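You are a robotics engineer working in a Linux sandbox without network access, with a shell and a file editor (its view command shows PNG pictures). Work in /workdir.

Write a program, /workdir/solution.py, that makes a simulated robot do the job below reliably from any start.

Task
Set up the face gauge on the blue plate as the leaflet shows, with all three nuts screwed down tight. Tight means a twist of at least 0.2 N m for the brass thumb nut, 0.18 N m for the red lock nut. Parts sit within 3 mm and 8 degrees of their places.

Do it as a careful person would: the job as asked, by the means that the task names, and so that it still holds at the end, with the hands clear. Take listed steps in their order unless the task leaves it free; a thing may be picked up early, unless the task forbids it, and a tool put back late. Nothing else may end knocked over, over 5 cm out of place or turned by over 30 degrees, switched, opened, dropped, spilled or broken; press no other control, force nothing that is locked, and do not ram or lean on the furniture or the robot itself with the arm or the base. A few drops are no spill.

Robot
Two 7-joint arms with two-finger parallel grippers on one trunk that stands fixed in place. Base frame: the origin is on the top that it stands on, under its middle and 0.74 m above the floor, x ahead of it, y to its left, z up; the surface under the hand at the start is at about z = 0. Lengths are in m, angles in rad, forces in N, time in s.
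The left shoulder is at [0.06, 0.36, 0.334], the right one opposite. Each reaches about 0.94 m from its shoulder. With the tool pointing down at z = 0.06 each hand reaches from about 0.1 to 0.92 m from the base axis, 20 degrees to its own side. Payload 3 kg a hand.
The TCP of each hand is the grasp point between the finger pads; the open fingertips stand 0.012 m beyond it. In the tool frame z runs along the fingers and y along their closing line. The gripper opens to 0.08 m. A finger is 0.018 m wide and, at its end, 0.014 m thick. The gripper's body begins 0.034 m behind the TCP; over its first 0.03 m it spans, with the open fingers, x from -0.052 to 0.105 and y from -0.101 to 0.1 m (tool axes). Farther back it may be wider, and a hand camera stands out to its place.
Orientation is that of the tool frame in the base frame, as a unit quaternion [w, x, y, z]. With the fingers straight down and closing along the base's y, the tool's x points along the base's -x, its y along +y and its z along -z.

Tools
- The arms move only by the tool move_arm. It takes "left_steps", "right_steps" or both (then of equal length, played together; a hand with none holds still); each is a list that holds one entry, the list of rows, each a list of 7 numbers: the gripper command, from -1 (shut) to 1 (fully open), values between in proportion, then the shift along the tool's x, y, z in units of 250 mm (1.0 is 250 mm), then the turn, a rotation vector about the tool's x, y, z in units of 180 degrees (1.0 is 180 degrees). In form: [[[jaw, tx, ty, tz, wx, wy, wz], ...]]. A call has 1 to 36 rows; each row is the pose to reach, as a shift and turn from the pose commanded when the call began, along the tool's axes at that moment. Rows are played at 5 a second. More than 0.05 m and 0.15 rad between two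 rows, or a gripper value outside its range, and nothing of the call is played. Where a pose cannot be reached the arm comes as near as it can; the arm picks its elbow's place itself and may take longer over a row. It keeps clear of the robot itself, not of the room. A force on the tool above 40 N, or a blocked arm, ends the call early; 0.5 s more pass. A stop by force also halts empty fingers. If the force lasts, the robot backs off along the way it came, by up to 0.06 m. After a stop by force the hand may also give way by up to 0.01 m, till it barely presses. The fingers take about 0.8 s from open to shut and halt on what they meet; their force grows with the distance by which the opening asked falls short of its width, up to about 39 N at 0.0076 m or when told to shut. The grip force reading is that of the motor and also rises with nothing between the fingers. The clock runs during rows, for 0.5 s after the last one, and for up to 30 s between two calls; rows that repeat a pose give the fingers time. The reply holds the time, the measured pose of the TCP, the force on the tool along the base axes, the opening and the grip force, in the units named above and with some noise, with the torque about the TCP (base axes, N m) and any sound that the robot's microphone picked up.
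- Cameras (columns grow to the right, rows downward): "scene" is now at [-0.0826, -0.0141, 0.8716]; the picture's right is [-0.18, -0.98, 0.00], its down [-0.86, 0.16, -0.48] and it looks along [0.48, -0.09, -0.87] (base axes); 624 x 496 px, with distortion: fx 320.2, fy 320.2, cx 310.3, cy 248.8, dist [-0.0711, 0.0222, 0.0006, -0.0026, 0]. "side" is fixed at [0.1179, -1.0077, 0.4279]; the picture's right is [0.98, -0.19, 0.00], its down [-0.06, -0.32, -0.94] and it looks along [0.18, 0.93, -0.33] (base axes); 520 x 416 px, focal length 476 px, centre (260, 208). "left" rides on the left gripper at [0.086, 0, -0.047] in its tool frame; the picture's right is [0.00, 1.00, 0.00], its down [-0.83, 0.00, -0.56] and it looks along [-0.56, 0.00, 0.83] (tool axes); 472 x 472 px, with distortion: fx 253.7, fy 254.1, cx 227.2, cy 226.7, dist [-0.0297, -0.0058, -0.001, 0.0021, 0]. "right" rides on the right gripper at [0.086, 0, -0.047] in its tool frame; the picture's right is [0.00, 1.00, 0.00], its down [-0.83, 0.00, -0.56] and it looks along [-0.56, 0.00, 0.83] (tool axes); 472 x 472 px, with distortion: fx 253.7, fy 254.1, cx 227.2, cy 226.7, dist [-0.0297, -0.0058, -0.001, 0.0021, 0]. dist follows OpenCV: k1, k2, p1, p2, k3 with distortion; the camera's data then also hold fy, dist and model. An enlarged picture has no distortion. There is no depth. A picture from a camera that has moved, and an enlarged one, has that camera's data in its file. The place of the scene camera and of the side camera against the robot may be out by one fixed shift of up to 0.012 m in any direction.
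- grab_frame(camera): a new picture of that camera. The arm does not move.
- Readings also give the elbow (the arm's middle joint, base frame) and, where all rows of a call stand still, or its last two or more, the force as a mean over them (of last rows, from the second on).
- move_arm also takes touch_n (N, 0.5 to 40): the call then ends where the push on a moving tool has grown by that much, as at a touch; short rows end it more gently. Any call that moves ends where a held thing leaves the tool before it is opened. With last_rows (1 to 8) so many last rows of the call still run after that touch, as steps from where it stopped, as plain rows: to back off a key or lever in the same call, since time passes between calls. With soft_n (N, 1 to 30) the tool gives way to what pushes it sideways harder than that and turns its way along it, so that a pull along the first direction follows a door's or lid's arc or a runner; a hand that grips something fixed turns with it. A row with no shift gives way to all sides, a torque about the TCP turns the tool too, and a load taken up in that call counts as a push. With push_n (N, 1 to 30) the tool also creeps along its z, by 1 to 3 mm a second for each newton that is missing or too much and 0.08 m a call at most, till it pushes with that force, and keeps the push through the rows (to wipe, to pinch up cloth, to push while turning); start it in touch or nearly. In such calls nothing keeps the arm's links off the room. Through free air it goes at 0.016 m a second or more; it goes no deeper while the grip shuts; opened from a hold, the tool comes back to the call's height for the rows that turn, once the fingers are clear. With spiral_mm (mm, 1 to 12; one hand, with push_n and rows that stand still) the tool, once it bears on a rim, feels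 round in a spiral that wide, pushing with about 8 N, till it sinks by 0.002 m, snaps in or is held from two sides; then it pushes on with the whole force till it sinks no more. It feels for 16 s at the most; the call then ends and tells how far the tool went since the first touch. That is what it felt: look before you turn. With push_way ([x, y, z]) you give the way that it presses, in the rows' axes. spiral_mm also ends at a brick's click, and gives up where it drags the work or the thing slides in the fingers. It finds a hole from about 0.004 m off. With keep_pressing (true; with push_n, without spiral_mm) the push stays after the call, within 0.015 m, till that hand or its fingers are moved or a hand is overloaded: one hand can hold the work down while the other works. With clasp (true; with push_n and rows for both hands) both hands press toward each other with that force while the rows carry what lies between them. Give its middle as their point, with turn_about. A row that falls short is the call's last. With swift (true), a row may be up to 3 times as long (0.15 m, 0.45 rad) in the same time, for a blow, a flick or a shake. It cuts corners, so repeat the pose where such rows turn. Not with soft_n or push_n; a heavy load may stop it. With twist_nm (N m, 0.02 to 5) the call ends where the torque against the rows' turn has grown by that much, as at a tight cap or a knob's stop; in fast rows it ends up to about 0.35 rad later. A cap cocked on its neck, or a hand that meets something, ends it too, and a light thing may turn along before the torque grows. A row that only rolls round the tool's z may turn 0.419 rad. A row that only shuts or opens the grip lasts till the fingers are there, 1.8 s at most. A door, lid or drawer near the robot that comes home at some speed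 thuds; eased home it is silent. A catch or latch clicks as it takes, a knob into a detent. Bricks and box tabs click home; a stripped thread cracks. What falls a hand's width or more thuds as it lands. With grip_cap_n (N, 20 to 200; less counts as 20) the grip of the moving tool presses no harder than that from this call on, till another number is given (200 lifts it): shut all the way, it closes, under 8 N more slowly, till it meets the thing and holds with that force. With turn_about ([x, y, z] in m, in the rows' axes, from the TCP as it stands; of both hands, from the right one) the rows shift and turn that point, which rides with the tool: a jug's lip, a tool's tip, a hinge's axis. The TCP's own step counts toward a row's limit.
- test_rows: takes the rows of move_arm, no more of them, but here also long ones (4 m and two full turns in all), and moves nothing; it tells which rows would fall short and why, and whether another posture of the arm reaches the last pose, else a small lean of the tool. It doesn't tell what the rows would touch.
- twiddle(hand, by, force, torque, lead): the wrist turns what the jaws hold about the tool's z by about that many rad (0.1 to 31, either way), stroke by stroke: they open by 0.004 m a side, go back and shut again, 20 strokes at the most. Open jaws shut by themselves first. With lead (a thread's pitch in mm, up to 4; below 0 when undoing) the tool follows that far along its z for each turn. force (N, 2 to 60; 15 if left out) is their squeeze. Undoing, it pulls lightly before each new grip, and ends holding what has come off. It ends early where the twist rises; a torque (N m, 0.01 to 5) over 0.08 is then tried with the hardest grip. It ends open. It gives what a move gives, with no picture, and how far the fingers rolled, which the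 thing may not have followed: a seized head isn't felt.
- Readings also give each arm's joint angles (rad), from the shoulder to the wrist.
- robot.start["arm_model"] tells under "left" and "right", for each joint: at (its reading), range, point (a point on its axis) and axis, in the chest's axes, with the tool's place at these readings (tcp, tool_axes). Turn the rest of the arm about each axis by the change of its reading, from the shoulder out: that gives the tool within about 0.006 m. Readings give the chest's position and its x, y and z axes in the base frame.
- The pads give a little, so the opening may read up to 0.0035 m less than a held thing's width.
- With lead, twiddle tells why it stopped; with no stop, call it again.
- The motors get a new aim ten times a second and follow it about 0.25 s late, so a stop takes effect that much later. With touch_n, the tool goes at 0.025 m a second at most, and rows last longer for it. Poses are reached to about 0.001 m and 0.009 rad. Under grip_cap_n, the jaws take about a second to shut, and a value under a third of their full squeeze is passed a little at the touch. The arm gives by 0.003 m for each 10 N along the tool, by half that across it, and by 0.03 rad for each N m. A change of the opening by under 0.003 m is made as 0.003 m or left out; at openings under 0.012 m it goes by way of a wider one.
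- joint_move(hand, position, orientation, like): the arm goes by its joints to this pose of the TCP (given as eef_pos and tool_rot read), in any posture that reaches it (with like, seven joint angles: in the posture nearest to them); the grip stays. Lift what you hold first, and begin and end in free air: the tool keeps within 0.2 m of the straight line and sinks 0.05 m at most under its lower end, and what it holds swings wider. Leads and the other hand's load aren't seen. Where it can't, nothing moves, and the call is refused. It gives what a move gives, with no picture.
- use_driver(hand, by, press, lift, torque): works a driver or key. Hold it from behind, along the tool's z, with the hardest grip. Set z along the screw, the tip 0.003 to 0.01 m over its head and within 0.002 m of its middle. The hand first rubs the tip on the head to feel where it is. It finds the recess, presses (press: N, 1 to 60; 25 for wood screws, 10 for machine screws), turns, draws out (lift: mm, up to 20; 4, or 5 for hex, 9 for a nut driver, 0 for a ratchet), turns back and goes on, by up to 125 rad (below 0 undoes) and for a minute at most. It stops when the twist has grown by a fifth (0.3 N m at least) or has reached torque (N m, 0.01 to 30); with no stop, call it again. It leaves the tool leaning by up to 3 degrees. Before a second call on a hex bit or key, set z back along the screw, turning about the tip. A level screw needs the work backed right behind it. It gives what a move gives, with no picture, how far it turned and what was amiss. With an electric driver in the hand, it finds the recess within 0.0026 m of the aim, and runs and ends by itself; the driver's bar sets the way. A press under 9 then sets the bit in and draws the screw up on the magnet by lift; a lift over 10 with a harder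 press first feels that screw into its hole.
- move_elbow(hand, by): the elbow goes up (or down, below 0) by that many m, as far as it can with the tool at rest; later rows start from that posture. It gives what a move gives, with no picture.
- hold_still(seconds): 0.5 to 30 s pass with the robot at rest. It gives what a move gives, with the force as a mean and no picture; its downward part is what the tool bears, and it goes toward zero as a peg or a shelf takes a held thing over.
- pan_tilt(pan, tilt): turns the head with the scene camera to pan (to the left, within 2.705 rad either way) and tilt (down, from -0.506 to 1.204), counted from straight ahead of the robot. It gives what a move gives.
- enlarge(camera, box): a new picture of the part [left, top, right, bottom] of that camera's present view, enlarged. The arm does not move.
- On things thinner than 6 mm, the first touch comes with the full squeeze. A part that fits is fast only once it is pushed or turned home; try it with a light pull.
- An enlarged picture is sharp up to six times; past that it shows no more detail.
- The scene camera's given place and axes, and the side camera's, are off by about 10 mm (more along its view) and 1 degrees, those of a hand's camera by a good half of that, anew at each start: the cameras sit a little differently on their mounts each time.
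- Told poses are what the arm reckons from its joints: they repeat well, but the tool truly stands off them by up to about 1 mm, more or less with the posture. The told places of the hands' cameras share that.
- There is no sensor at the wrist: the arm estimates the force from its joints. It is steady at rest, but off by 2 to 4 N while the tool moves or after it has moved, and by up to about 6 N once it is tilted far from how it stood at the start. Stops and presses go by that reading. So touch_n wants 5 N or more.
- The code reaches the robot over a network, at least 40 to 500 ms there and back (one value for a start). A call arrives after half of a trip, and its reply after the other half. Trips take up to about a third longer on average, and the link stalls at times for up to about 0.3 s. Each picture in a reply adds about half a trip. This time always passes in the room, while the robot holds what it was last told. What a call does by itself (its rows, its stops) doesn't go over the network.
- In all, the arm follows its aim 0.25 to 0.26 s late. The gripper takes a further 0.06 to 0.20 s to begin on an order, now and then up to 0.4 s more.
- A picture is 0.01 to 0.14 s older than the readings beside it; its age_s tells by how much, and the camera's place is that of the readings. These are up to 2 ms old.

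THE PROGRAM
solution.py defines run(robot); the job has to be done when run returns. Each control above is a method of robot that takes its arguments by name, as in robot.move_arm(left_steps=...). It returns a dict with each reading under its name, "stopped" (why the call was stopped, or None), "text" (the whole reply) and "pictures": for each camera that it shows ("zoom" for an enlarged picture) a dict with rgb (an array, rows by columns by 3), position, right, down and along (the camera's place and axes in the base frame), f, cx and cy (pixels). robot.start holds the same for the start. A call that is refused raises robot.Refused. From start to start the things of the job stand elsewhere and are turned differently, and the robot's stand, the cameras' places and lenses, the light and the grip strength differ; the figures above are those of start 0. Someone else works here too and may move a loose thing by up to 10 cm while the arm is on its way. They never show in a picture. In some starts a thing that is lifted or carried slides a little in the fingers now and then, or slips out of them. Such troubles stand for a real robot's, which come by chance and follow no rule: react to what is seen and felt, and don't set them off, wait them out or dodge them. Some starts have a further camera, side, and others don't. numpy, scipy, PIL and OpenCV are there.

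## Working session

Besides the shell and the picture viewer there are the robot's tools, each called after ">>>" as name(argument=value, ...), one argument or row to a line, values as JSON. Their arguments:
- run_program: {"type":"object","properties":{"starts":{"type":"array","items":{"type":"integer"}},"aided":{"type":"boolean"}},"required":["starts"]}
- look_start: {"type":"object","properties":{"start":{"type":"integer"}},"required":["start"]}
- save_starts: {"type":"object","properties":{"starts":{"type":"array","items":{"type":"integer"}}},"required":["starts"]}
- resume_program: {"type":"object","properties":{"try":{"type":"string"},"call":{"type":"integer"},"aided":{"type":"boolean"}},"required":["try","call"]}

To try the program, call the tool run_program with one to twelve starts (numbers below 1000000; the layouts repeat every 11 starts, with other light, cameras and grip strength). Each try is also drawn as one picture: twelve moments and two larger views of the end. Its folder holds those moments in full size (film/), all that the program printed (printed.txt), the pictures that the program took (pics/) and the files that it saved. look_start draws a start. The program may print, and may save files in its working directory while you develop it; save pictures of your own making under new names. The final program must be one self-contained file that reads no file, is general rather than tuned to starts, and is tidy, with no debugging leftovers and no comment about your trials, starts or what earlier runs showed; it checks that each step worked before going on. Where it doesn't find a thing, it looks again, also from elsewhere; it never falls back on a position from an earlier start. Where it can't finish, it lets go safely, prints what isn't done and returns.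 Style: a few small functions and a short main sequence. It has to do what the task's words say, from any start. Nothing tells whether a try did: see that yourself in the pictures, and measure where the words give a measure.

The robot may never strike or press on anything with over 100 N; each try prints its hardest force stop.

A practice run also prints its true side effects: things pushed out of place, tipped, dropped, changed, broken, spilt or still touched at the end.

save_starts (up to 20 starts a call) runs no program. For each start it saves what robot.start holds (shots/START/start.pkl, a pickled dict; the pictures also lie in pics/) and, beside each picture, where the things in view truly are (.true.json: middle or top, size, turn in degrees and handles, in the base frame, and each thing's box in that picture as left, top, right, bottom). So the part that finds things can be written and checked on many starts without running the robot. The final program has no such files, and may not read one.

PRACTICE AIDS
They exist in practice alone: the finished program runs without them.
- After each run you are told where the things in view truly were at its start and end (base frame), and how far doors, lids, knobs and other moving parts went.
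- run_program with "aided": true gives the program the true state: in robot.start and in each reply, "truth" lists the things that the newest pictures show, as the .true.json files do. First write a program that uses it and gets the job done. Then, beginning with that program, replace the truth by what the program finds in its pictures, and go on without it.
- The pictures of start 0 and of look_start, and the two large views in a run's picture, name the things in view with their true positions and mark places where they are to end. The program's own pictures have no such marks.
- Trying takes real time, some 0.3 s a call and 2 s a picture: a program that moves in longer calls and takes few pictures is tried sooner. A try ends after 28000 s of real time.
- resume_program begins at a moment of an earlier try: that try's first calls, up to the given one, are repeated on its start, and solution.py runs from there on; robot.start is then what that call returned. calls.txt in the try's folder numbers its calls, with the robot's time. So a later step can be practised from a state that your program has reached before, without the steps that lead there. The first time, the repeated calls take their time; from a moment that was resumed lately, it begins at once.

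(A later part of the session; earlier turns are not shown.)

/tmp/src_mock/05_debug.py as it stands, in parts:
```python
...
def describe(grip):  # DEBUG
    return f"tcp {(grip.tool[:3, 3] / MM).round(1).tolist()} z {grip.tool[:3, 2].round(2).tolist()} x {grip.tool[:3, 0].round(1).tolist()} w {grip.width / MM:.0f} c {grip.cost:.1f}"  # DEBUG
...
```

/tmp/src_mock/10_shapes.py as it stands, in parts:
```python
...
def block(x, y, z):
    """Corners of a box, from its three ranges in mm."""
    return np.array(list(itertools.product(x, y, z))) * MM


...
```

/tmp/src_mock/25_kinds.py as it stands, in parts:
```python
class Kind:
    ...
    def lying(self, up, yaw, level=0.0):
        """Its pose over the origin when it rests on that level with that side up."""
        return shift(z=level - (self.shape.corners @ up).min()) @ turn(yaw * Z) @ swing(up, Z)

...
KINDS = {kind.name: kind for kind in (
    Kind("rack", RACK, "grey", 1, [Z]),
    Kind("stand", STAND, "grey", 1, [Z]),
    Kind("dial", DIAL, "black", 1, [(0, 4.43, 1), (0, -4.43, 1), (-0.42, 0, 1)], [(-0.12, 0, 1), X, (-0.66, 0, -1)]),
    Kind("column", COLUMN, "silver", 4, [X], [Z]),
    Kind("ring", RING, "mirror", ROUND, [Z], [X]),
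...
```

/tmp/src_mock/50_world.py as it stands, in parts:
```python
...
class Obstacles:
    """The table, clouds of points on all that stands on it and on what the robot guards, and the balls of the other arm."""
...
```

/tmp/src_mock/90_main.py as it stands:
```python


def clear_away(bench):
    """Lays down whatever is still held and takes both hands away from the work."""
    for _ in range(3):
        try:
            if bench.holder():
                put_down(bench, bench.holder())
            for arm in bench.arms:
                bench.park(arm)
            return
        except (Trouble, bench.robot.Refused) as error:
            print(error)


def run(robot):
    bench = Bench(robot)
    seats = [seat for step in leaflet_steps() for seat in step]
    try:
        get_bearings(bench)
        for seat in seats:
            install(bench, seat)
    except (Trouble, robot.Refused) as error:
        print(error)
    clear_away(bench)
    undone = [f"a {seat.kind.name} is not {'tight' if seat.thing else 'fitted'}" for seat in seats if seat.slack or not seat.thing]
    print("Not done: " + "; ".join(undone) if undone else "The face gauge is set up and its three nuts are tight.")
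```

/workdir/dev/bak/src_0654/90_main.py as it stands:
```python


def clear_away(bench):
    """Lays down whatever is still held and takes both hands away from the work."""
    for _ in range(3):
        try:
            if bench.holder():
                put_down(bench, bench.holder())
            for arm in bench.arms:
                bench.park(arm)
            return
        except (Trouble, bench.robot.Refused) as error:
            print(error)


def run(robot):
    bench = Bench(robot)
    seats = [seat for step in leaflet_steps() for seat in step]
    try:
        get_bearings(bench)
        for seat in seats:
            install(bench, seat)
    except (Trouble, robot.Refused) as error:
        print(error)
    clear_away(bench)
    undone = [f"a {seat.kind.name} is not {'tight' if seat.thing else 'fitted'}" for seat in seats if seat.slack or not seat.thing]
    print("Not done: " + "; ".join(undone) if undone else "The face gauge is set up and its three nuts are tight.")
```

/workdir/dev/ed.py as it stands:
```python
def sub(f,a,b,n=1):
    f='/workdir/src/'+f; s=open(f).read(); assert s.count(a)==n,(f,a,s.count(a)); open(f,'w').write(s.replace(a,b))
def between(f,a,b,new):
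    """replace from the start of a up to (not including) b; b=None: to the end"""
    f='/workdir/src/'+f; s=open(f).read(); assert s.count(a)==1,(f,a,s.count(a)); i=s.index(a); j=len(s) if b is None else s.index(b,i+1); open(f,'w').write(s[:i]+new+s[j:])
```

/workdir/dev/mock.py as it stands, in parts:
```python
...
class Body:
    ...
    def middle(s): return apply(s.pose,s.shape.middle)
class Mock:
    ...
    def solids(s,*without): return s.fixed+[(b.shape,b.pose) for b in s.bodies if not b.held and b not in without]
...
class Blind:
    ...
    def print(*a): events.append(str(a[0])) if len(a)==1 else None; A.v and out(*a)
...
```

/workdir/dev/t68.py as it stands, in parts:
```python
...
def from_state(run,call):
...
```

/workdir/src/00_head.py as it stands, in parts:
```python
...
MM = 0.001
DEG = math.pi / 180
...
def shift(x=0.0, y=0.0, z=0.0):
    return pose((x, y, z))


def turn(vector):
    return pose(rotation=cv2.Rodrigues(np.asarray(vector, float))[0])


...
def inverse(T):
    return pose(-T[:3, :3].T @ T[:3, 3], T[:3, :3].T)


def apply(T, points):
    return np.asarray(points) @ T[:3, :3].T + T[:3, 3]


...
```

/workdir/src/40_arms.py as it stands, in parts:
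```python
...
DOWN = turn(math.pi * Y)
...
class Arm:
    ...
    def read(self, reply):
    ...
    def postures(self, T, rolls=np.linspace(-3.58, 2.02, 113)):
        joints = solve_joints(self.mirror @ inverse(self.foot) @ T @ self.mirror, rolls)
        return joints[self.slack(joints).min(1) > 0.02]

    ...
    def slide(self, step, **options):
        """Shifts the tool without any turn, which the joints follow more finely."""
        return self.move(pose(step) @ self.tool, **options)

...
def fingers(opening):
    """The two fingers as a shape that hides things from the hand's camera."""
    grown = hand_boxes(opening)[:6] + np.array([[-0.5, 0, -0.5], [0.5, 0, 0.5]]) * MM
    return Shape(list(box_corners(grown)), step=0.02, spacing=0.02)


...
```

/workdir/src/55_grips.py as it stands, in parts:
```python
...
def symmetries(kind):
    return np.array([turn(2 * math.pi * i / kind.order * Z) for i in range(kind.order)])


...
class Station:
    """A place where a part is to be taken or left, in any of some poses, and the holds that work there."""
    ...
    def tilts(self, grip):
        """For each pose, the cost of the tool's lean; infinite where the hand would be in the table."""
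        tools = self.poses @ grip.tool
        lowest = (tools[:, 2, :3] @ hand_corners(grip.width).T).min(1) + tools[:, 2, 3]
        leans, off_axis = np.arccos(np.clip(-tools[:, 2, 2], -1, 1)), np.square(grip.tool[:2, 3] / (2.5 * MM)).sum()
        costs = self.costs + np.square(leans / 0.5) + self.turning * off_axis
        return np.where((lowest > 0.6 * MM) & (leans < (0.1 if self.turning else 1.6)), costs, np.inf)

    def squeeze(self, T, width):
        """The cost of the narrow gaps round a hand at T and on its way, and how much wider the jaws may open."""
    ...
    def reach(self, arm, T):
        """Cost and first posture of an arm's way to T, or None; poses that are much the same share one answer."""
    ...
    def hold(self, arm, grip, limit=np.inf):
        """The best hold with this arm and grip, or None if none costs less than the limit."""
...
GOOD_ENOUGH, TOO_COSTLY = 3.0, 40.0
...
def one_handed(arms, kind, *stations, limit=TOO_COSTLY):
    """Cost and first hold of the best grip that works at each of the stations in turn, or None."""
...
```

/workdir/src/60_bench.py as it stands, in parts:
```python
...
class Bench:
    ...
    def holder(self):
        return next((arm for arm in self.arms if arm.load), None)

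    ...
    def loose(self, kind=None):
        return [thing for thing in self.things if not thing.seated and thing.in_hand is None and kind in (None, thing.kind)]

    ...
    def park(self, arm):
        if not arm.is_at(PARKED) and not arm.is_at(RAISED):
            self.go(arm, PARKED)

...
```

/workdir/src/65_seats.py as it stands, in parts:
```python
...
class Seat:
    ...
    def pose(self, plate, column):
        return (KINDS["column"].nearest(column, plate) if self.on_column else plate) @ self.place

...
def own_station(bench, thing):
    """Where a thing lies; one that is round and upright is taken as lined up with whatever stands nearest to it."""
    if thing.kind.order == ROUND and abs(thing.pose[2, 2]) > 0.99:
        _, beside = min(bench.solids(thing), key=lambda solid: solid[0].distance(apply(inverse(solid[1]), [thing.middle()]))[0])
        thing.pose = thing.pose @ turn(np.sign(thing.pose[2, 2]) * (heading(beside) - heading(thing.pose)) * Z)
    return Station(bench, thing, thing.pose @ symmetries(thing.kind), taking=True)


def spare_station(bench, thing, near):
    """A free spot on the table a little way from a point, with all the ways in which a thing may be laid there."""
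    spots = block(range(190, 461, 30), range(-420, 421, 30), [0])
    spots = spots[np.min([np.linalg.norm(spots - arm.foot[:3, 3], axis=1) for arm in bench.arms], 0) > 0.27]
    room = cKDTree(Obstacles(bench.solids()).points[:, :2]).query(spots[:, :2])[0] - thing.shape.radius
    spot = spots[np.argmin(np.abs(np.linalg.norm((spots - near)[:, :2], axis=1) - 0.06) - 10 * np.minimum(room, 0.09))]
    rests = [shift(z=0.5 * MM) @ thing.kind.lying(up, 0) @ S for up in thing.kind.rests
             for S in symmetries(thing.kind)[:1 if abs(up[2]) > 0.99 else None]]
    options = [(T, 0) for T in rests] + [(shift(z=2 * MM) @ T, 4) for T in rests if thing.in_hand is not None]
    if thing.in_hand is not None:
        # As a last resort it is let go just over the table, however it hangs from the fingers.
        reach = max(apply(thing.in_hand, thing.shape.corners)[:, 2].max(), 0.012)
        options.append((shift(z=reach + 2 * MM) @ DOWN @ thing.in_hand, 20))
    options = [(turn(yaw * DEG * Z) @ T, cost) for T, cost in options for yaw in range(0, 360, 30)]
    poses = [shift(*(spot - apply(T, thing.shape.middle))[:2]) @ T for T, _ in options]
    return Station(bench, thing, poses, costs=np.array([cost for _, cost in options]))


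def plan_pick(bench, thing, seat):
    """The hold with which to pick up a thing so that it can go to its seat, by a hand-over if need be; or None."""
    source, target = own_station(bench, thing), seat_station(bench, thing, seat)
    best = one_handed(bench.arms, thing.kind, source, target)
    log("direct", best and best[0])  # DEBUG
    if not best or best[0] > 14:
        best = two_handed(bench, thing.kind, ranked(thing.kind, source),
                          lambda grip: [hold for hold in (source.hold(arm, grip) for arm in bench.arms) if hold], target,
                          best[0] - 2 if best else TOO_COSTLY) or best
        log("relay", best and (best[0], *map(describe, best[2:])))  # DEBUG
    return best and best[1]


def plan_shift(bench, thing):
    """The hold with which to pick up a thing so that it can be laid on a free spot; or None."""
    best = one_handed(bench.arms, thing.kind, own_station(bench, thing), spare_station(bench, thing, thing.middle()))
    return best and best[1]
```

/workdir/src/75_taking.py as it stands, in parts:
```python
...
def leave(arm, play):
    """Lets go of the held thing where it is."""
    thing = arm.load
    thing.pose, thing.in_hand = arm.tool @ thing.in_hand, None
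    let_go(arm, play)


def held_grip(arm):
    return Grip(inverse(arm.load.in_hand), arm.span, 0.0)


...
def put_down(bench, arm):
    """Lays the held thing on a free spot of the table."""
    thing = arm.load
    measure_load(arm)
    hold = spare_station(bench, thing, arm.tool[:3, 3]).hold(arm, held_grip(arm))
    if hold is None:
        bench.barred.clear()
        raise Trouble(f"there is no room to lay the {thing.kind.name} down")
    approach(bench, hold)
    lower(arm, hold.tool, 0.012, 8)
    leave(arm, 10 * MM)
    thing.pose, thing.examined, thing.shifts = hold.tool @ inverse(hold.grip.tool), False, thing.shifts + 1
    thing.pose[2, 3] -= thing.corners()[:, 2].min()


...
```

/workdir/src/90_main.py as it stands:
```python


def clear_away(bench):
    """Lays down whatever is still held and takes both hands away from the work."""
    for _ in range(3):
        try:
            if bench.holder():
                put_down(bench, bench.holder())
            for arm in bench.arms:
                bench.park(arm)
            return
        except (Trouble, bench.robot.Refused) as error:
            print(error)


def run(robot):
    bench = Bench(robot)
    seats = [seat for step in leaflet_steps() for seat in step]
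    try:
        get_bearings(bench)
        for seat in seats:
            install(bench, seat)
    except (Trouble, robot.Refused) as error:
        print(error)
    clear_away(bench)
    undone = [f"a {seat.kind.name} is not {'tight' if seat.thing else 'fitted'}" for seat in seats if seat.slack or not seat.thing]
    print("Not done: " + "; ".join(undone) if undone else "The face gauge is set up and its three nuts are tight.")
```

```bash
cd /workdir && cat dev/t68.py; cat src/50_world*; grep -v "] check \|] found " runs/028_start221/log.txt | cut -c1-200 | grep -n "shift aside" 
```

```text
# from_state(RUNDIR, CALL) -> bench, seats
exec(open('/workdir/dev/tools.py').read()); load_src(); OFFLINE=False
class R: pass
def from_state(run,call):
    s=pickle.load(open(f'{run}/state_{call}.pkl','rb')); r=R(); r.start=pickle.load(open('shots/0/start.pkl','rb')); r.start.update(s['start'])
    b=Bench(r); steps=leaflet_steps()
    del b.fixtures[UNSEEN_PARTS], b.fixtures[UNSEEN_LEAFLET]
    b.plate=s['plate']; b.fixtures[PLATE]=b.fixtures[LABEL]=[s['plate']]; b.fixtures[LEAFLET]=s['leaflet']
    for name,T,seated in s['things']:
        b.things.append(Thing(KINDS[name],T)); b.things[-1].seated=seated
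    for step,ids in zip(steps,s['seats']):
        for seat,i in zip(step,ids): seat.thing=None if i is None else b.things[i]
    for a in b.arms: a.joints=PARKED.copy(); a.tool=a.frames(a.joints)[0,-1]
    return b,[s for st in steps for s in st]
def margins(b,th,bands=((0,5),(5,20),(20,27),(27,35),(35,50),(50,65),(65,91))):
    kind=th.kind; st=own_station(b,th); rows=[]
    for g in grips(kind):
        for i,t in enumerate(st.tilts(g)):
            if not np.isfinite(t): continue
            T=st.poses[i]@g.tool
            for a in b.arms:
                ob=st.obstacles[a]; hg=ob.box_gaps(T,hand_boxes(g.width+0.008))[2:].min()
                if hg<-0.02: continue
                J=a.postures(T)
                if len(J):
                    ag=ob.arm_gaps(a,J); k=ag.min(1).argmax(); rows.append((min(hg,ag[k].min()),a,round(math.acos(-T[2,2])/DEG),T,g,hg,ag[k],J[k]))
    for a in b.arms:
        for lo,hi in bands:
            for r in sorted((r for r in rows if r[1] is a and lo<=r[2]<hi),key=lambda r:-r[0])[:1]:
                m,a,lean,T,g,hg,ag,J=r; print(round(m*1000),a.name,lean,T[:3,2].round(1),T[:3,0].round(1),'hand',round(hg*1000),(ag*1000).round(),J.round(2),'sq',round(st.squeeze(T,g.width)[0],1),st.reach(a,T) is not None,'gc',round(g.cost,1))
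if __name__=='__main__':
    b,seats=from_state(sys.argv[1],int(sys.argv[2])); kind=KINDS[sys.argv[3].replace('_',' ')]
    print([a.foot[:3,3].round(4) for a in b.arms])
    for th in b.loose(kind): print(th.middle()); margins(b,th)


# ---------------------------------------------------------------- keeping clear

class Obstacles:
    """The table, clouds of points on all that stands on it and on what the robot guards, and the balls of the other arm."""

    def __init__(self, solids, other=None):
        self.points, self.other = np.vstack([apply(T, shape.cloud) for shape, T in solids]), other
        guarded = np.vstack([apply(T, GUARDED[shape].cloud) for shape, T in solids if shape in GUARDED])
        self.clouds = [(cKDTree(self.points), 0.0), (cKDTree(guarded), GUARD)]

    def box_gaps(self, T, boxes, hand=True):
        """How near each of some boxes in the frame T comes to the table, to a thing and, for a hand, to the guard."""
        gaps = T[2, 3] + np.minimum(boxes[:, 0] * T[2, :3], boxes[:, 1] * T[2, :3]).sum(1)
        gaps[:2] += hand * 1.5 * MM
        middle, half = (boxes.max((0, 1)) + boxes.min((0, 1))) / 2, np.ptp(boxes, axis=(0, 1)) / 2
        for tree, guard in self.clouds[:1 + hand]:
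            near = tree.query_ball_point(apply(T, middle), np.linalg.norm(half) + guard + 0.015, return_sorted=False)
            near = apply(inverse(T), tree.data[near])
            gaps = np.minimum(gaps, box_distance(near[(np.abs(near - middle) < half + guard + 0.03).all(1)], boxes) - guard)
        return gaps

    def hand_gaps(self, arm, T):
        """The gaps round each part of an arm's hand at T, and round its load."""
        gaps = self.box_gaps(T, hand_boxes(max(arm.width, arm.jaws)))
        return np.r_[gaps, self.box_gaps(T @ arm.load.in_hand, arm.load.shape.boxes, hand=False)] if arm.load else gaps

    def arm_gaps(self, arm, joints, hands=True):
        """How near the arm comes to things, to the guard, to itself and to the other arm, for rows of postures."""
        balls, outer = arm.balls(joints), (ALL_LINKS >= 2) & (ALL_LINKS < 7)
        gaps = [(np.minimum(tree.query(balls[:, outer], distance_upper_bound=0.16)[0] - guard, balls[:, outer, 2]) - ALL_RADII[outer]).min(1)
                for tree, guard in self.clouds]
        gaps.append(np.minimum(ball_gaps(balls, ALL_LINKS >= 5, balls, ALL_LINKS < 2),
                               ball_gaps(balls, ALL_LINKS == 4, balls, ALL_LINKS < 2) + GUARD / 2))
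        if self.other is not None:
            gaps.append(ball_gaps(balls, ALL_LINKS < 7 + hands, self.other[None], ALL_LINKS == 7))
            gaps.append(ball_gaps(balls, ALL_LINKS <= 7, self.other[None], ALL_LINKS < 7))
        return np.transpose(gaps)

    def path_clear(self, arm, start, end):
        """Whether arm, hand and load keep clear on the straight way between two postures."""
        span = np.abs(end - start).max()
        shares = np.linspace(0, 1, int(span / 0.06) + 3)[:, None]
        joints = start + shares * (end - start)
        tools = arm.frames(joints)[:, -1]
        if bow(tools) > 0.18 or tools[:, 2, 3].min() < tools[[0, -1], 2, 3].min() - 0.04:
            return False

        def needed(at_start, margin):
            """Close to its two ends the way may be narrow, and at first as narrow as it is."""
            leaving = np.minimum(at_start - MM, 2 * MM) + 0.08 * span * shares
            return np.minimum(leaving, np.minimum(margin, 2 * MM + 0.08 * span * (1 - shares)))

        gaps = self.arm_gaps(arm, joints)
        if (gaps < needed(gaps[0], 0.015)).any():
            return False
        least = needed(self.hand_gaps(arm, tools[0]), 0.025)
        return all((self.hand_gaps(arm, tools[i]) > least[i]).all() for i in np.argsort(np.abs(shares[:, 0] - 0.5)))

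    def posture(self, arm, *poses, hands=True, near=None):
        """Cost and first posture of the easiest clear way through tool poses that follow each other closely."""
        options = arm.postures(poses[-1])
        if not len(options):
            return None
        gaps = self.arm_gaps(arm, options, hands).min(1)
        costs = arm.strain(options) + 400 * np.square(np.maximum(0.06 - gaps, 0))
        if near is not None:
            costs += 0.1 * np.square(options - near).sum(1)
        for i in [i for i in np.argsort(costs) if gaps[i] > 0.005][:32:4]:
            joints = options[i]
            for T in poses[-2::-1]:
                joints = arm.follow(joints, T)
                if joints is None or self.arm_gaps(arm, joints, hands).min() < 0.005:
                    break
            else:
                return costs[i], joints
        return None


def ball_gaps(balls, chosen, others, others_chosen):
    """For rows of balls, the least gap beyond the guard's between those chosen from two sets."""
    spans = np.linalg.norm(balls[:, chosen, None] - others[:, None, others_chosen], axis=-1)
    return (spans - ALL_RADII[chosen, None] - ALL_RADII[others_chosen]).min((1, 2)) - GUARD


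def bow(tools):
    """How far a run of tool poses strays from the straight line between its ends."""
    return np.linalg.norm(tools[:, :3, 3] - np.linspace(tools[0, :3, 3], tools[-1, :3, 3], len(tools)), axis=1).max()


def waypoints(arm, obstacles, goal):
    """Postures that may help on the way to a goal: above its two ends and between them, and out in the open."""
    between = [arm.joints + share * (goal - arm.joints) for share in (0, 0.35, 0.65, 1)]
    wishes = [(shift(z=lift) @ arm.frames(joints)[0, -1], joints) for joints in between for lift in (0.05, 0.12, 0.22)]
    wishes += [(shift(x, arm.side * y, 0.36) @ turn(-arm.side * yaw * Z) @ DOWN, None)
               for x, y, yaw in itertools.product((0.3, 0.42), (0.1, 0.4), (0, 100 * DEG))]
    return [found[1] for found in (obstacles.posture(arm, T, near=near) for T, near in wishes) if found]


def detours(arm, obstacles, goal):
    """Clear postures scattered round the two ends of a way and its middle."""
    centres = arm.joints + np.repeat((0, 0, 0.5, 1), 50)[:, None] * (goal - arm.joints)
    joints = RANDOM.permutation(centres + RANDOM.normal(size=centres.shape) * RANDOM.uniform(0.05, 0.5, (len(centres), 1)))
    joints = joints[(arm.slack(joints).min(1) > 0.1) & (obstacles.arm_gaps(arm, joints).min(1) > 0.015)]
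    clear = (posture for posture in joints if obstacles.hand_gaps(arm, arm.frames(posture)[0, -1]).min() > 0.02)
    return list(itertools.islice(clear, 24))


def shortest_chain(arm, obstacles, nodes, refused):
    """The shortest clear chain of postures from the first of the nodes to the last, or None."""
    steps = np.array(nodes) - np.array(nodes)[:, None]
    lengths, passed = np.linalg.norm(steps, axis=-1) + 0.5, set()
    for posture in refused:
        lengths[0, unit(steps[0]) @ unit(posture - nodes[0]) > 0.9] = np.inf
    for _ in range(250):
        total, before = dijkstra(lengths, indices=0, return_predecessors=True)
        if not np.isfinite(total[-1]):
            break
        chain = [len(nodes) - 1]
        while chain[0]:
            chain.insert(0, before[chain[0]])
        for leg in zip(chain, chain[1:]):
            if leg not in passed and not obstacles.path_clear(arm, nodes[leg[0]], nodes[leg[1]]):
                lengths[leg] = np.inf
                break
            passed.add(leg)
        else:
            return [nodes[i] for i in chain[1:]]
    return None


def route(arm, obstacles, goal, refused):
    """A clear chain of postures to the goal that does not set out toward one that the robot has refused; or None."""
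    if min(obstacles.arm_gaps(arm, goal).min(), obstacles.hand_gaps(arm, arm.frames(goal)[0, -1]).min()) < 2 * MM:
        return None
    chain = shortest_chain(arm, obstacles, [arm.joints, goal], refused)
    helps = [] if chain else waypoints(arm, obstacles, goal)
    for attempt in range(3):
        if not chain:
            more = detours(arm, obstacles, goal) if attempt else []
            chain = shortest_chain(arm, obstacles, [arm.joints, *helps, *more, goal], refused)
    return chain


def stages(arm, goal):
    """The postures by which to go to a goal; a load is carried in stages so short that each is nearly straight."""
    count = math.ceil(math.sqrt(bow(arm.frames(np.linspace(arm.joints, goal, 13))[:, -1]) / 0.028)) if arm.load else 1
    return np.linspace(arm.joints, goal, max(count, 1) + 1)[1:]


def travel(arm, obstacles, goal):
    """Takes the arm through free air to a posture; tells whether it got there."""
    refused = []
    for _ in range(10):
        chain = route(arm, obstacles, goal, refused)
        if chain is None:
            log(arm.name, "no route", arm.joints, goal)  # DEBUG
            return False
        for joints in chain:
            if not all(arm.jump(stage) for stage in stages(arm, joints)):
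                refused.append(joints)
                break
            refused = []
        else:
            return True
    return False
110:[ 833| 96] shift aside clamp
```

```bash
cd /workdir && export OMP_NUM_THREADS=1 && grep -v "] check \|] found " runs/028_start221/log.txt | cut -c1-200 | sed -n 104,125p; cat > dev/t69.py <<'EOF'
exec(open('/workdir/dev/t68.py').read().split("if __name__")[0])
b,seats=from_state('runs/028_start221',294)
th=b.loose(KINDS['clamp'])[0]
print(th.middle(), th.pose.round(2))
t=time.time()
h=plan_shift(b,th); print(time.time()-t, h.arm.name, describe(h.grip), h.cost)
st=spare_station(b,th,th.middle()); print('spot',st.spot)
arm=h.arm
th.in_hand=inverse(h.grip.tool); arm.load=th; arm.span=h.grip.width
st=spare_station(b,th,np.array([0.116,0.122,0.092])); print('spot',st.spot)
print(st.hold(arm,held_grip(arm)))
tl=st.tilts(held_grip(arm)); print(tl.round(1))
for i in np.argsort(tl)[:12]:
    T=st.poses[i]@held_grip(arm).tool
    print(tl[i], st.squeeze(T,arm.span), st.reach(arm,T), len(arm.postures(T)))
for t in b.things: print(t.kind.name,t.middle().round(3),t.seated)
EOF
python dev/t69.py
```

```text
[ 812| 87] STATE clamp 294
[ 816| 89] direct None
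[ 817| 90] relay None
[ 828| 91] inspect 48 clamp [0.85, 0.85, 0.76, 0.76, 0.26, 0.25, 0.84] [-0.6, -0.5, -0.0] [0.0, -0.0, 1.0]
[ 831| 94] direct None
[ 831| 94] relay None
[ 833| 96] shift aside clamp
[ 833| 96] hold clamp [0.117, 0.0823, 0.0055] right tcp [1.0, -0.0, 13.5] z [0.0, 0.0, -1.0] x [-0.0, 1.0, 0.0] w 60 c 1.1 0.8628 0.008
[ 854| 97] inspect 49 clamp [0.84, 0.84, 0.69, 0.69, 0.41, 0.39, 0.83] [-1.0, -0.3, -0.0] [0.0, 0.0, 1.0]
[ 861| 98] in None [-0.1, 0.06, -0.58, -0.01, 0.01, -0.15]
[ 864| 98] closed right 59.3 of 59.7 29.2 [0.6, -0.3, 1.4]
[ 870| 98] in hand 50 clamp 0.7155 1 [0.27, -0.06, 0.27, 0.13, 0.39, -0.17]
[ 870| 98] TROUBLE there is no room to lay the clamp down
[ 873| 98] deliver None tcp [0.9, -0.1, 13.3] z [0.0, -0.01, -1.0] x [0.0, 1.0, -0.0] w 60 c 0.0
[ 876| 98] in hand 51 clamp 0.7229 1 [-0.15, 0.01, 0.08, -0.04, -0.09, -0.1]
[ 879| 98] in hand 52 clamp 0.7249 1 [0.07, -0.03, -0.04, -0.06, -0.01, -0.07]
[ 879| 98] TROUBLE there is no room to lay the clamp down
[ 879| 98] deliver None tcp [0.9, -0.1, 13.3] z [0.0, -0.01, -1.0] x [0.0, 1.0, -0.0] w 60 c 0.0
[ 882| 98] in hand 53 clamp 0.7279 1 [-0.14, 0.02, 0.09, -0.03, -0.06, -0.06]
[ 886| 99] in hand 54 clamp 0.7274 1 [0.05, -0.01, -0.03, 0.01, 0.01, -0.01]
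[ 886| 99] TROUBLE there is no room to lay the clamp down
[ 886| 99] deliver None tcp [0.9, 0.0, 13.4] z [0.0, -0.0, -1.0] x [0.0, 1.0, -0.0] w 60 c 0.0
[0.11755608 0.08282594 0.00550072] [[ 0.77  0.64  0.    0.12]
 [-0.64  0.77  0.    0.08]
 [-0.   -0.    1.    0.  ]
 [ 0.    0.    0.    1.  ]]
2.6007630825042725 right tcp [1.0, -0.0, 13.5] z [0.0, 0.0, -1.0] x [-0.0, 1.0, 0.0] w 60 c 1.1 0.8512018572859132
spot [ 0.34  -0.24   0.006]
spot [0.37  0.39  0.006]
None
[ 0.  0.  0.  0.  0.  0.  0.  0.  0.  0.  0.  0. inf inf inf inf inf inf
 inf inf inf inf inf inf inf inf inf inf inf inf inf inf inf inf inf inf
 inf inf inf inf inf inf inf inf inf inf inf inf  4.  4.  4.  4.  4.  4.
  4.  4.  4.  4.  4.  4. inf inf inf inf inf inf inf inf inf inf inf inf
 inf inf inf inf inf inf inf inf inf inf inf inf inf inf inf inf inf inf
 inf inf inf inf inf inf 20. 20. 20. 20. 20. 20. 20. 20. 20. 20. 20. 20.]
0.0 (np.float64(0.0), 0.008) None 0
0.0 (np.float64(0.0), 0.008) None 0
0.0 (np.float64(0.0), 0.008) None 0
0.0 (np.float64(0.0), 0.008) None 0
0.0 (np.float64(0.0), 0.008) None 0
0.0 (np.float64(0.0), 0.008) None 0
0.0 (np.float64(0.0), 0.008) None 0
0.0 (np.float64(0.0), 0.008) None 0
0.0 (np.float64(0.0), 0.008) None 0
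0.0 (np.float64(0.0), 0.008) None 0
0.0 (np.float64(0.0), 0.008) None 0
0.0 (np.float64(0.0), 0.008) None 0
rack [0.245 0.195 0.011] False
stand [0.426 0.189 0.025] False
dial [ 0.449 -0.064  0.015] False
column [0.27  0.181 0.056] False
ring [ 0.295 -0.01   0.042] True
clamp [0.295 0.039 0.055] True
pilot [ 0.295 -0.01   0.031] True
clamp [0.118 0.083 0.006] False
red nut [ 0.191 -0.198  0.007] False
brass nut [ 0.365 -0.419  0.008] False
brass nut [ 0.2   -0.056  0.008] False
sleeve [ 0.295 -0.06   0.036] True
sleeve [0.295 0.04  0.036] True
button [ 0.315 -0.01   0.022] True
button [0.286 0.007 0.022] True
button [ 0.285 -0.027  0.022] True
```

```bash
cd /workdir && export OMP_NUM_THREADS=1 && cp -r src dev/bak/src_$(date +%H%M) && grep -n "spare_station" src/* dev/mock.py dev/exp3.py dev/harness.py; python - <<'EOF'
exec(open('/workdir/dev/ed.py').read())
between('65_seats.py','def spare_station(','def plan_pick(','''def spare_spots(bench, thing, arm, near):
    """A few free spots on the table in an arm's reach, the best first: roomy, and a little way from a point."""
    spots = block(range(190, 461, 30), range(-420, 421, 30), [0])
    own, other = (np.linalg.norm(spots - each.foot[:3, 3], axis=1) for each in (arm, bench.other(arm)))
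    room = cKDTree(Obstacles(bench.solids()).points[:, :2]).query(spots[:, :2])[0] - thing.shape.radius
    costs = np.abs(np.linalg.norm((spots - near)[:, :2], axis=1) - 0.06) - 10 * np.minimum(room, 0.09)
    usable, chosen = (np.minimum(own, other) > 0.27) & (own < 0.72) & (room > 5 * MM), []
    for spot in spots[usable][np.argsort(costs[usable])]:
        if all(np.linalg.norm(spot - earlier) > 0.08 for earlier in chosen):
            chosen.append(spot)
    return chosen[:4]


def spare_station(bench, thing, spot):
    """A spot on the table, with all the ways in which a thing may be laid there."""
    rests = [shift(z=0.5 * MM) @ thing.kind.lying(up, 0) @ S for up in thing.kind.rests
             for S in symmetries(thing.kind)[:1 if abs(up[2]) > 0.99 else None]]
    options = [(T, 0) for T in rests] + [(shift(z=2 * MM) @ T, 4) for T in rests if thing.in_hand is not None]
    if thing.in_hand is not None:
        # As a last resort it is let go just over the table, however it hangs from the fingers.
        reach = max(apply(thing.in_hand, thing.shape.corners)[:, 2].max(), 0.012)
        options.append((shift(z=reach + 2 * MM) @ DOWN @ thing.in_hand, 20))
    options = [(turn(yaw * DEG * Z) @ T, cost) for T, cost in options for yaw in range(0, 360, 30)]
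    poses = [shift(*(spot - apply(T, thing.shape.middle))[:2]) @ T for T, _ in options]
    return Station(bench, thing, poses, costs=np.array([cost for _, cost in options]))


''')
between('65_seats.py','def plan_shift(',None,'''def plan_shift(bench, thing):
    """The hold with which to pick up a thing so that it can be laid on a free spot; or None."""
    source, best = own_station(bench, thing), None
    for arm in bench.arms:
        for spot in spare_spots(bench, thing, arm, thing.middle())[:2]:
            best = one_handed([arm], thing.kind, source, spare_station(bench, thing, spot), limit=best[0] if best else TOO_COSTLY) or best
    return best and best[1]
''')
sub('75_taking.py','''    hold = spare_station(bench, thing, arm.tool[:3, 3]).hold(arm, held_grip(arm))
    if hold is None:
''','''    holds = (spare_station(bench, thing, spot).hold(arm, held_grip(arm)) for spot in spare_spots(bench, thing, arm, arm.tool[:3, 3]))
    hold = next(filter(None, holds), None)
    if hold is None:
''',1)
between('90_main.py','def clear_away(','def run(','''def clear_away(bench):
    """Lays down whatever is still held, at the worst straight below the hand, and takes both hands away from the work."""
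    for attempt in range(4):
        try:
            arm = bench.holder()
            if arm and attempt < 2:
                put_down(bench, arm)
            elif arm:
                arm.slide(-arm.tool[2, 3] * Z, pace=0.012, touch_n=8)
                leave(arm, 10 * MM)
            for arm in bench.arms:
                bench.park(arm)
            return
        except (Trouble, bench.robot.Refused) as error:
            print(error)


''')
EOF
cat src/65_seats.py | sed -n 45,100p; cat src/90_main.py; cat src/40_arms.py
```

```text
src/65_seats.py:51:def spare_station(bench, thing, near):
src/65_seats.py:84:    best = one_handed(bench.arms, thing.kind, own_station(bench, thing), spare_station(bench, thing, thing.middle()))
src/75_taking.py:196:    hold = spare_station(bench, thing, arm.tool[:3, 3]).hold(arm, held_grip(arm))
    if thing.kind.order == ROUND and abs(thing.pose[2, 2]) > 0.99:
        _, beside = min(bench.solids(thing), key=lambda solid: solid[0].distance(apply(inverse(solid[1]), [thing.middle()]))[0])
        thing.pose = thing.pose @ turn(np.sign(thing.pose[2, 2]) * (heading(beside) - heading(thing.pose)) * Z)
    return Station(bench, thing, thing.pose @ symmetries(thing.kind), taking=True)


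def spare_spots(bench, thing, arm, near):
    """A few free spots on the table in an arm's reach, the best first: roomy, and a little way from a point."""
    spots = block(range(190, 461, 30), range(-420, 421, 30), [0])
    own, other = (np.linalg.norm(spots - each.foot[:3, 3], axis=1) for each in (arm, bench.other(arm)))
    room = cKDTree(Obstacles(bench.solids()).points[:, :2]).query(spots[:, :2])[0] - thing.shape.radius
    costs = np.abs(np.linalg.norm((spots - near)[:, :2], axis=1) - 0.06) - 10 * np.minimum(room, 0.09)
    usable, chosen = (np.minimum(own, other) > 0.27) & (own < 0.72) & (room > 5 * MM), []
    for spot in spots[usable][np.argsort(costs[usable])]:
        if all(np.linalg.norm(spot - earlier) > 0.08 for earlier in chosen):
            chosen.append(spot)
    return chosen[:4]


def spare_station(bench, thing, spot):
    """A spot on the table, with all the ways in which a thing may be laid there."""
    rests = [shift(z=0.5 * MM) @ thing.kind.lying(up, 0) @ S for up in thing.kind.rests
             for S in symmetries(thing.kind)[:1 if abs(up[2]) > 0.99 else None]]
    options = [(T, 0) for T in rests] + [(shift(z=2 * MM) @ T, 4) for T in rests if thing.in_hand is not None]
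    if thing.in_hand is not None:
        # As a last resort it is let go just over the table, however it hangs from the fingers.
        reach = max(apply(thing.in_hand, thing.shape.corners)[:, 2].max(), 0.012)
        options.append((shift(z=reach + 2 * MM) @ DOWN @ thing.in_hand, 20))
    options = [(turn(yaw * DEG * Z) @ T, cost) for T, cost in options for yaw in range(0, 360, 30)]
    poses = [shift(*(spot - apply(T, thing.shape.middle))[:2]) @ T for T, _ in options]
    return Station(bench, thing, poses, costs=np.array([cost for _, cost in options]))


def plan_pick(bench, thing, seat):
    """The hold with which to pick up a thing so that it can go to its seat, by a hand-over if need be; or None."""
    source, target = own_station(bench, thing), seat_station(bench, thing, seat)
    best = one_handed(bench.arms, thing.kind, source, target)
    log("direct", best and best[0])  # DEBUG
    if not best or best[0] > 14:
        best = two_handed(bench, thing.kind, ranked(thing.kind, source),
                          lambda grip: [hold for hold in (source.hold(arm, grip) for arm in bench.arms) if hold], target,
                          best[0] - 2 if best else TOO_COSTLY) or best
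        log("relay", best and (best[0], *map(describe, best[2:])))  # DEBUG


def plan_shift(bench, thing):
    """The hold with which to pick up a thing so that it can be laid on a free spot; or None."""
    source, best = own_station(bench, thing), None
    for arm in bench.arms:
        for spot in spare_spots(bench, thing, arm, thing.middle())[:2]:
            best = one_handed([arm], thing.kind, source, spare_station(bench, thing, spot), limit=best[0] if best else TOO_COSTLY) or best


def clear_away(bench):
    """Lays down whatever is still held, at the worst straight below the hand, and takes both hands away from the work."""
    for attempt in range(4):
        try:
            arm = bench.holder()
            if arm and attempt < 2:
                put_down(bench, arm)
            elif arm:
                arm.slide(-arm.tool[2, 3] * Z, pace=0.012, touch_n=8)
                leave(arm, 10 * MM)
            for arm in bench.arms:
                bench.park(arm)
            return
        except (Trouble, bench.robot.Refused) as error:
            print(error)


def run(robot):
    bench = Bench(robot)
    seats = [seat for step in leaflet_steps() for seat in step]
    try:
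        get_bearings(bench)
        for seat in seats:
            install(bench, seat)
    except (Trouble, robot.Refused) as error:
        print(error)
    clear_away(bench)
    undone = [f"a {seat.kind.name} is not {'tight' if seat.thing else 'fitted'}" for seat in seats if seat.slack or not seat.thing]
    print("Not done: " + "; ".join(undone) if undone else "The face gauge is set up and its three nuts are tight.")


# ---------------------------------------------------------------- kinematics

# The right arm in modified Denavit-Hartenberg form (a, d, sign of the twist); the left is its mirror image.
LINKS = ((0, 0.333, 0), (0, 0, -1), (0, 0.316, 1), (0.0825, 0, 1), (-0.0825, 0.384, -1), (0, 0, 1), (0.088, 0, 1))
JOINT_SIGN = np.array([1, 1, 1, -1, 1, -1, 1])
JOINT_ZERO = np.array([0, 0, 0, 0, 0, math.pi, math.pi / 4])
FLANGE_TO_TOOL = shift(z=0.207) @ turn(135 * DEG * Z)
# Balls that cover the links: link, centre in its frame, radius.
BALLS = np.array([
    (0, 0, 0, -.19, .06), (0, 0, 0, -.13, .06), (0, 0, -.03, -.07, .06), (0, 0, -.06, 0, .06),
    (1, 0, 0, .06, .06), (1, 0, 0, 0, .06), (1, 0, -.07, .03, .06), (1, 0, -.13, 0, .06), (1, 0, -.19, 0, .06),
    (2, 0, 0, -.06, .06), (2, .04, .02, -.03, .06), (2, .0825, .055, 0, .058),
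    (3, 0, 0, .055, .058), (3, 0, 0, 0, .058), (3, -.04, .04, .02, .058), (3, -.0825, .1, 0, .058),
    (4, 0, 0, -.22, .058), (4, 0, .05, -.18, .045), (4, 0, .08, -.13, .035), (4, 0, .085, -.07, .035),
    (4, 0, .075, 0, .055), (5, 0, 0, 0, .052), (5, .045, 0, 0, .05), (5, .088, .035, 0, .047),
    (5, .088, -.01, 0, .05), (6, 0, 0, .07, .048)])
BALL_LINK, BALL_RADIUS = BALLS[:, 0].astype(int), BALLS[:, 4]
# Balls that cover a hand, for keeping the two arms apart: centre in the tool frame, radius.
HAND_BALLS = np.array([(0, y, z, r) for y in (-.07, -.025, .025, .07) for z, r in ((-.06, .036), (-.105, .042))]
                      + [(.09, 0, -.056, .022), (.055, 0, -.08, .02), (-.04, 0, -.06, .028), (0, 0, -.008, .022)])


def link_frames(joints):
    """Frames of the seven links and the tool, on the foot of a right arm, for rows of joint readings."""
    angles = np.atleast_2d(joints) * JOINT_SIGN + JOINT_ZERO
    frames, T = [], np.eye(4)
    for theta, (a, d, twist) in zip(angles.T, LINKS):
        spin = np.tile(np.eye(4), (len(theta), 1, 1))
        spin[:, :3, :3] = spins(theta)
        T = T @ (shift(x=a) @ turn(twist * math.pi / 2 * X) @ shift(z=d)) @ spin
        frames.append(T)
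    return np.stack(frames + [T @ FLANGE_TO_TOOL], 1)


def spins(angles):
    c, s, zero = np.cos(angles), np.sin(angles), np.zeros_like(angles)
    return np.stack([c, -s, zero, s, c, zero, zero, zero, zero + 1], -1).reshape(-1, 3, 3)


def solve_joints(T, rolls):
    """Joint readings (rows) that put the tool of a right arm at T, for these readings of the last joint."""
    quarter = turn(math.pi / 2 * X)[:3, :3]
    flange, q7 = T @ inverse(FLANGE_TO_TOOL), rolls + JOINT_ZERO[6]
    R6 = flange[:3, :3] @ spins(-q7) @ quarter.T
    v = np.einsum("nji,nj->ni", R6, 0.333 * Z - flange[:3, 3] + 0.088 * R6[:, :, 0])
    upper, fore = math.hypot(0.316, 0.0825), math.hypot(0.384, 0.0825)
    with np.errstate(invalid="ignore"):
        q4 = np.arccos((upper ** 2 + fore ** 2 - (v * v).sum(1)) / (2 * upper * fore))
        q4 += math.atan2(0.316, 0.0825) + math.atan2(0.384, 0.0825) - 2 * math.pi
        side = np.sign(0.0825 - 0.0825 * np.cos(q4) - 0.316 * np.sin(q4))
        span = np.arccos((0.0825 * np.sin(q4) - 0.316 * np.cos(q4) - 0.384) / np.hypot(v[:, 0], v[:, 1]))
    rows = []
    for bend in (1, -1):
        q6 = (np.arctan2(v[:, 0], v[:, 1]) + bend * span) % (2 * math.pi)
        q5 = np.arctan2(side * v[:, 2], side * (v[:, 0] * np.cos(q6) - v[:, 1] * np.sin(q6)))
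        R3 = R6 @ spins(-q6) @ quarter.T @ spins(-q5) @ quarter @ spins(-q4) @ quarter.T
        for lean in (1, -1):
            rows.append(np.c_[np.arctan2(lean * R3[:, 1, 2], lean * R3[:, 0, 2]), lean * np.arccos(R3[:, 2, 2].clip(-1, 1)),
                              np.arctan2(lean * R3[:, 2, 1], -lean * R3[:, 2, 0]), q4, q5, q6, q7])
    rows = np.vstack(rows)
    return (rows[np.isfinite(rows).all(1)] - JOINT_ZERO) * JOINT_SIGN


def box_distance(points, boxes):
    """The least distance from any of the points to each box; zero or less inside."""
    if not len(points):
        return np.ones(len(boxes))
    points, boxes = points.astype(np.float32).T[:, None], boxes.astype(np.float32).T[..., None]
    beyond = np.maximum(boxes[:, 0] - points, points - boxes[:, 1])
    outside = np.square(np.maximum(beyond, 0)).sum(0)
    return (np.sqrt(outside) + np.minimum(beyond.max(0), 0)).min(1)


def box_corners(boxes):
    return np.array([list(itertools.product(*box.T)) for box in boxes])


# ---------------------------------------------------------------- the arms

DOWN = turn(math.pi * Y)
LENS_AXIS = unit(np.array([-0.562, 0, 0.827]))
LENS = pose((0.0857, 0, -0.0473), np.c_[Y, np.cross(LENS_AXIS, Y), LENS_AXIS])
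WIDE_OPEN, SHUT = 0.08, 0.0
# Where an idle arm waits: out to its side, or up high when the other has work before its foot.
PARKED, RAISED = np.array([(-1.15, -0.35, 0, 2.2, 0, 1.29, -0.4), (0.2, -0.6, 0, 1.55, 0, 1.6, 0)])


class Arm:
    """One arm with its hand and camera: what it can reach, and its plain moves."""

    def __init__(self, robot, name):
        self.robot, self.name = robot, name
        model = robot.start["arm_model"][name]
        self.side = 1 if name == "left" else -1
        self.mirror = np.diag([1, -self.side, 1, 1])
        self.foot = shift(*np.add(robot.start["chest position"], model["point"][0]) - 0.333 * Z)
        self.limits = np.array(model["range"])
        self.mount, self.load, self.span, self.jaws = np.eye(4), None, 0.0, WIDE_OPEN
        self.read(robot.start)

    def read(self, reply):
        w, *xyz = reply[f"{self.name}_tool_rot"]
        self.tool = pose(reply[f"{self.name}_eef_pos"], Rotation.from_quat([*xyz, w]).as_matrix())
        self.joints = np.array(reply[f"{self.name}_joint angles"])
        self.width = reply[f"{self.name}_width"]
        self.force = np.array(reply[f"{self.name}_contact_force"])
        self.reply = reply
        if self.load and self.width < 2.5 * MM:
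            thing, self.load = self.load, None
            raise Lost(thing, self.tool[:3, 3], f"the {thing.kind.name} is not in the fingers")
        if self.load and not self.spans(self.span):
            self.span = self.width + MM
            raise Slid(f"the {self.load.kind.name} has slid in the fingers")
        return reply

    def spans(self, width):
        """Whether the jaws stand as they do on a thing of that width; the pads give a little."""
        return width - 4.2 * MM < self.width < width + 2.5 * MM

    def frames(self, joints):
        return self.foot @ self.mirror @ link_frames(joints) @ self.mirror

    def balls(self, joints):
        """Centres of the balls that cover the links and the hand, for rows of joint readings."""
        frames = self.frames(joints)
        local = np.c_[np.vstack([BALLS[:, 1:4] @ self.mirror[:3, :3], HAND_BALLS[:, :3]]), np.ones(len(ALL_RADII))]
        return np.einsum("nbij,bj->nbi", frames[:, ALL_LINKS, :3], local)

    def is_at(self, joints):
        return np.abs(self.joints - joints).max() < 0.3

    def aside(self, point):
        """The posture in which this arm leaves the most room for the other to work at a point."""
        x, y, _ = point - self.foot[:3, 3]
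        return RAISED if math.hypot(x, y) < 0.3 and -self.side * y < 1.8 * x else PARKED

    def slack(self, joints):
        """How far each joint is from the ends of its range."""
        return np.minimum(joints - self.limits[:, 0], self.limits[:, 1] - joints)

    def postures(self, T, rolls=np.linspace(-3.58, 2.02, 113)):
        joints = solve_joints(self.mirror @ inverse(self.foot) @ T @ self.mirror, rolls)
        return joints[self.slack(joints).min(1) > 0.02]

    def strain(self, joints):
        """How awkward postures are: near the ends of the joints, or with the elbow and forearm rolled."""
        cramped = np.square(np.maximum(0.35 - self.slack(joints), 0)).sum(-1)
        return 20 * cramped + np.square(joints) @ [0.05, 0, 0.3, 0, 0.3, 0, 0]

    def follow(self, joints, T):
        """The posture at T that the arm comes to from a posture close by, or None."""
        options = self.postures(T, joints[6] + np.linspace(-0.55, 0.55, 113))
        steps = np.linalg.norm(options - joints, axis=1)
        return options[steps.argmin()] if len(options) and steps.min() < 0.9 else None

    def rows(self, targets, jaws=None, pace=0.03, hold=1):
        """Rows of move_arm that take the tool through the targets in straight lines."""
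        grip = float(np.clip((self.jaws if jaws is None else jaws) / 0.04 - 1, -1, 1))
        rows, last = [], np.zeros(6)
        for T in targets:
            goal = change(np.eye(4), inverse(self.tool) @ T)
            count = max(1, math.ceil(max(np.linalg.norm((goal - last)[:3]) / pace, np.linalg.norm((goal - last)[3:]) / 0.12)))
            rows += [last + (goal - last) * (i + 1) / count for i in range(count)]
            last = goal
        return [[grip, *(row[:3] / 0.25).tolist(), *(row[3:] / math.pi).tolist()] for row in rows + [last] * hold]

    def play(self, rows, **options):
        return self.read(self.robot.move_arm(**{f"{self.name}_steps": [rows]}, **options))

    def move(self, *targets, pace=0.03, hold=1, **options):
        """Moves in straight lines; tells whether the arm got through unstopped."""
        return not self.play(self.rows(targets, pace=pace, hold=hold), **options)["stopped"]

    def can_move(self, *targets):
        return "every row" in self.robot.test_rows(**{f"{self.name}_steps": [self.rows(targets, hold=0)]})["text"]

    def slide(self, step, **options):
        """Shifts the tool without any turn, which the joints follow more finely."""
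        return self.move(pose(step) @ self.tool, **options)

    def settle(self, T, point=(0, 0, 0)):
        """Shifts the tool till a point of its frame is where the pose T would have it."""
        for _ in range(4):
            miss = apply(T, point) - apply(self.tool, point)
            if np.linalg.norm(miss) < 0.35 * MM:
                return
            self.slide(0.8 * miss)

    def set_jaws(self, opening, **options):
        self.jaws = opening
        self.play(self.rows([self.tool]), **options)

    def jump(self, joints):
        """Goes by the joints to a posture; tells whether the robot took the order and got there."""
        T = self.frames(joints)[0, -1]
        *xyz, w = Rotation.from_matrix(T[:3, :3]).as_quat().tolist()
        try:
            self.read(self.robot.joint_move(hand=self.name, position=T[:3, 3].tolist(), orientation=[w, *xyz],
                                            like=joints.tolist()))
        except self.robot.Refused as refusal:
            log(self.name, "refused", str(refusal)[:30], self.joints.round(2), joints.round(2))  # DEBUG
            return False
        if gap(self.tool, T)[0] > 0.003 or self.reply["stopped"] or np.abs(self.joints - joints).max() > 0.15: log(self.name, "jump short", self.reply["stopped"], (change(T, self.tool) / [MM, MM, MM, DEG, DEG, DEG]).round(1), joints.round(2), self.joints.round(2), brief(self.reply))  # DEBUG
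        return gap(self.tool, T)[0] < 0.01

    def look(self, points, border=0.01):
        """An enlarged picture of these points by the hand's camera."""
        self.read(self.robot.hold_still(seconds=0.5))
        lens = {**self.robot.start["pictures"][self.name], **camera_data(self.tool @ LENS)}
        box = frame_box(View(self.name, lens, self.mount), points, border)
        picture = self.robot.enlarge(camera=self.name, box=box)["pictures"]["zoom"]
        # The camera's axes are told with more digits than the tool's, so the tool's turn is taken from them.
        self.tool[:3, :3] = View(self.name, picture, self.mount).told[:3, :3] @ LENS[:3, :3].T
        view = View(self.name, {**picture, **camera_data(self.tool @ LENS)}, self.mount)
        view.tool, view.covers = self.tool.copy(), [(fingers(round(self.width, 4)), self.tool.copy())]
        record(view)  # DEBUG
        return view


ALL_LINKS = np.r_[BALL_LINK, np.full(len(HAND_BALLS), 7)]
ALL_RADII = np.r_[BALL_RADIUS, HAND_BALLS[:, 3]]


@functools.lru_cache(maxsize=64)
def hand_corners(opening):
    return box_corners(hand_boxes(opening + 4 * MM)).reshape(-1, 3)


@functools.lru_cache(maxsize=64)
def fingers(opening):
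    """The two fingers as a shape that hides things from the hand's camera."""
    grown = hand_boxes(opening)[:6] + np.array([[-0.5, 0, -0.5], [0.5, 0, 0.5]]) * MM
    return Shape(list(box_corners(grown)), step=0.02, spacing=0.02)


def camera_data(T):
    return dict(position=T[:3, 3], right=T[:3, 0], down=T[:3, 1], along=T[:3, 2])


def frame_box(view, points, border):
    """The box of a whole picture that shows these points with a border round them."""
    points = np.reshape(points, (-1, 3))
    pixels = view.project(points)
    low, high = pixels.min(0), pixels.max(0)
    share = np.clip(((high - low + 2 * border * view.scale(points.mean(0))) / view.size).max(), 1 / 6, 1)
    corner = np.clip((low + high - share * view.size) / 2, 0, (1 - share) * view.size)
    return [int(edge) for edge in np.r_[corner, corner + share * view.size]]
```

```bash
cd /workdir && export OMP_NUM_THREADS=1 && python - <<'EOF'
exec(open('/workdir/dev/ed.py').read())
sub('90_main.py','pace=0.012, touch_n=8','pace=0.02, touch_n=8',1)
EOF
cat > dev/t69.py <<'EOF'
exec(open('/workdir/dev/t68.py').read().split("if __name__")[0])
b,seats=from_state('runs/028_start221',294)
th=b.loose(KINDS['clamp'])[0]
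t=time.time()
h=plan_shift(b,th); print(time.time()-t, h.arm.name, describe(h.grip), h.cost)
arm=h.arm
th.in_hand=inverse(h.grip.tool); arm.load=th; arm.span=h.grip.width
for spot in spare_spots(b,th,arm,np.array([0.116,0.122,0.092])):
    hh=spare_station(b,th,spot).hold(arm,held_grip(arm)); print(spot, hh and hh.cost)
EOF
python dev/t69.py; (timeout 560 python -u dev/mock.py -t 1 -s 5 1 > /tmp/m1.txt 2>&1 &) ; timeout 560 python -u dev/mock.py -t 1 -s 6 1 > /tmp/m2.txt 2>&1; sleep 5; tail -n 25 /tmp/m1.txt /tmp/m2.txt | cut -c1-200
```

```text
3.391841411590576 left tcp [1.0, -0.0, 13.5] z [0.0, 0.0, -1.0] x [-0.0, 1.0, 0.0] w 60 c 1.1 2.4850991934036415
[0.37 0.39 0.  ] 1.0163725406429271
[0.46 0.36 0.  ] 0.11590090762045163
[ 0.34 -0.24  0.  ] 0.3180324000427771
[ 0.43 -0.21  0.  ] 0.2891277116862555
==> /tmp/m1.txt <==
L1 s5 OK 178 s [2, 8, 9, 6, 8, 6, 5, 4, 5, 10, 11, 11, 2, 78, 12] {'move': 203, 'joint': 83, 'head': 1} 
    [] 
    ['short left [0.295 0.04  0.103] *1', 'laid clamp [0.37  0.39  0.006] 0.2 *1', 'moved dial [ 0.457 -0.057  0.015] *1', 'laid dial [ 0.37  -0.27   0.015] 0.2 *1']

==> /tmp/m2.txt <==
L1 s6 OK 200 s [2, 6, 9, 15, 9, 4, 5, 5, 5, 10, 24, 20, 14, 14, 58] {'move': 276, 'joint': 121, 'head': 1} 
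    ['button: the button is not in the fingers', 'hand-over button', 'brass nut: the brass nut is not in the fingers', 'hand-over brass nut', 'column: the column is not in the fingers', 'hand-over col
    ['moved dial [ 0.465 -0.065  0.031] *1', 'slip button [ 0.235 -0.013  0.006] [1. 0. 0.] *1', 'laid clamp [0.37  0.39  0.006] 0.2 *1', 'slip brass nut [0.231 0.051 0.008] [ 0.  0. -1.] *1', 'slip c
```

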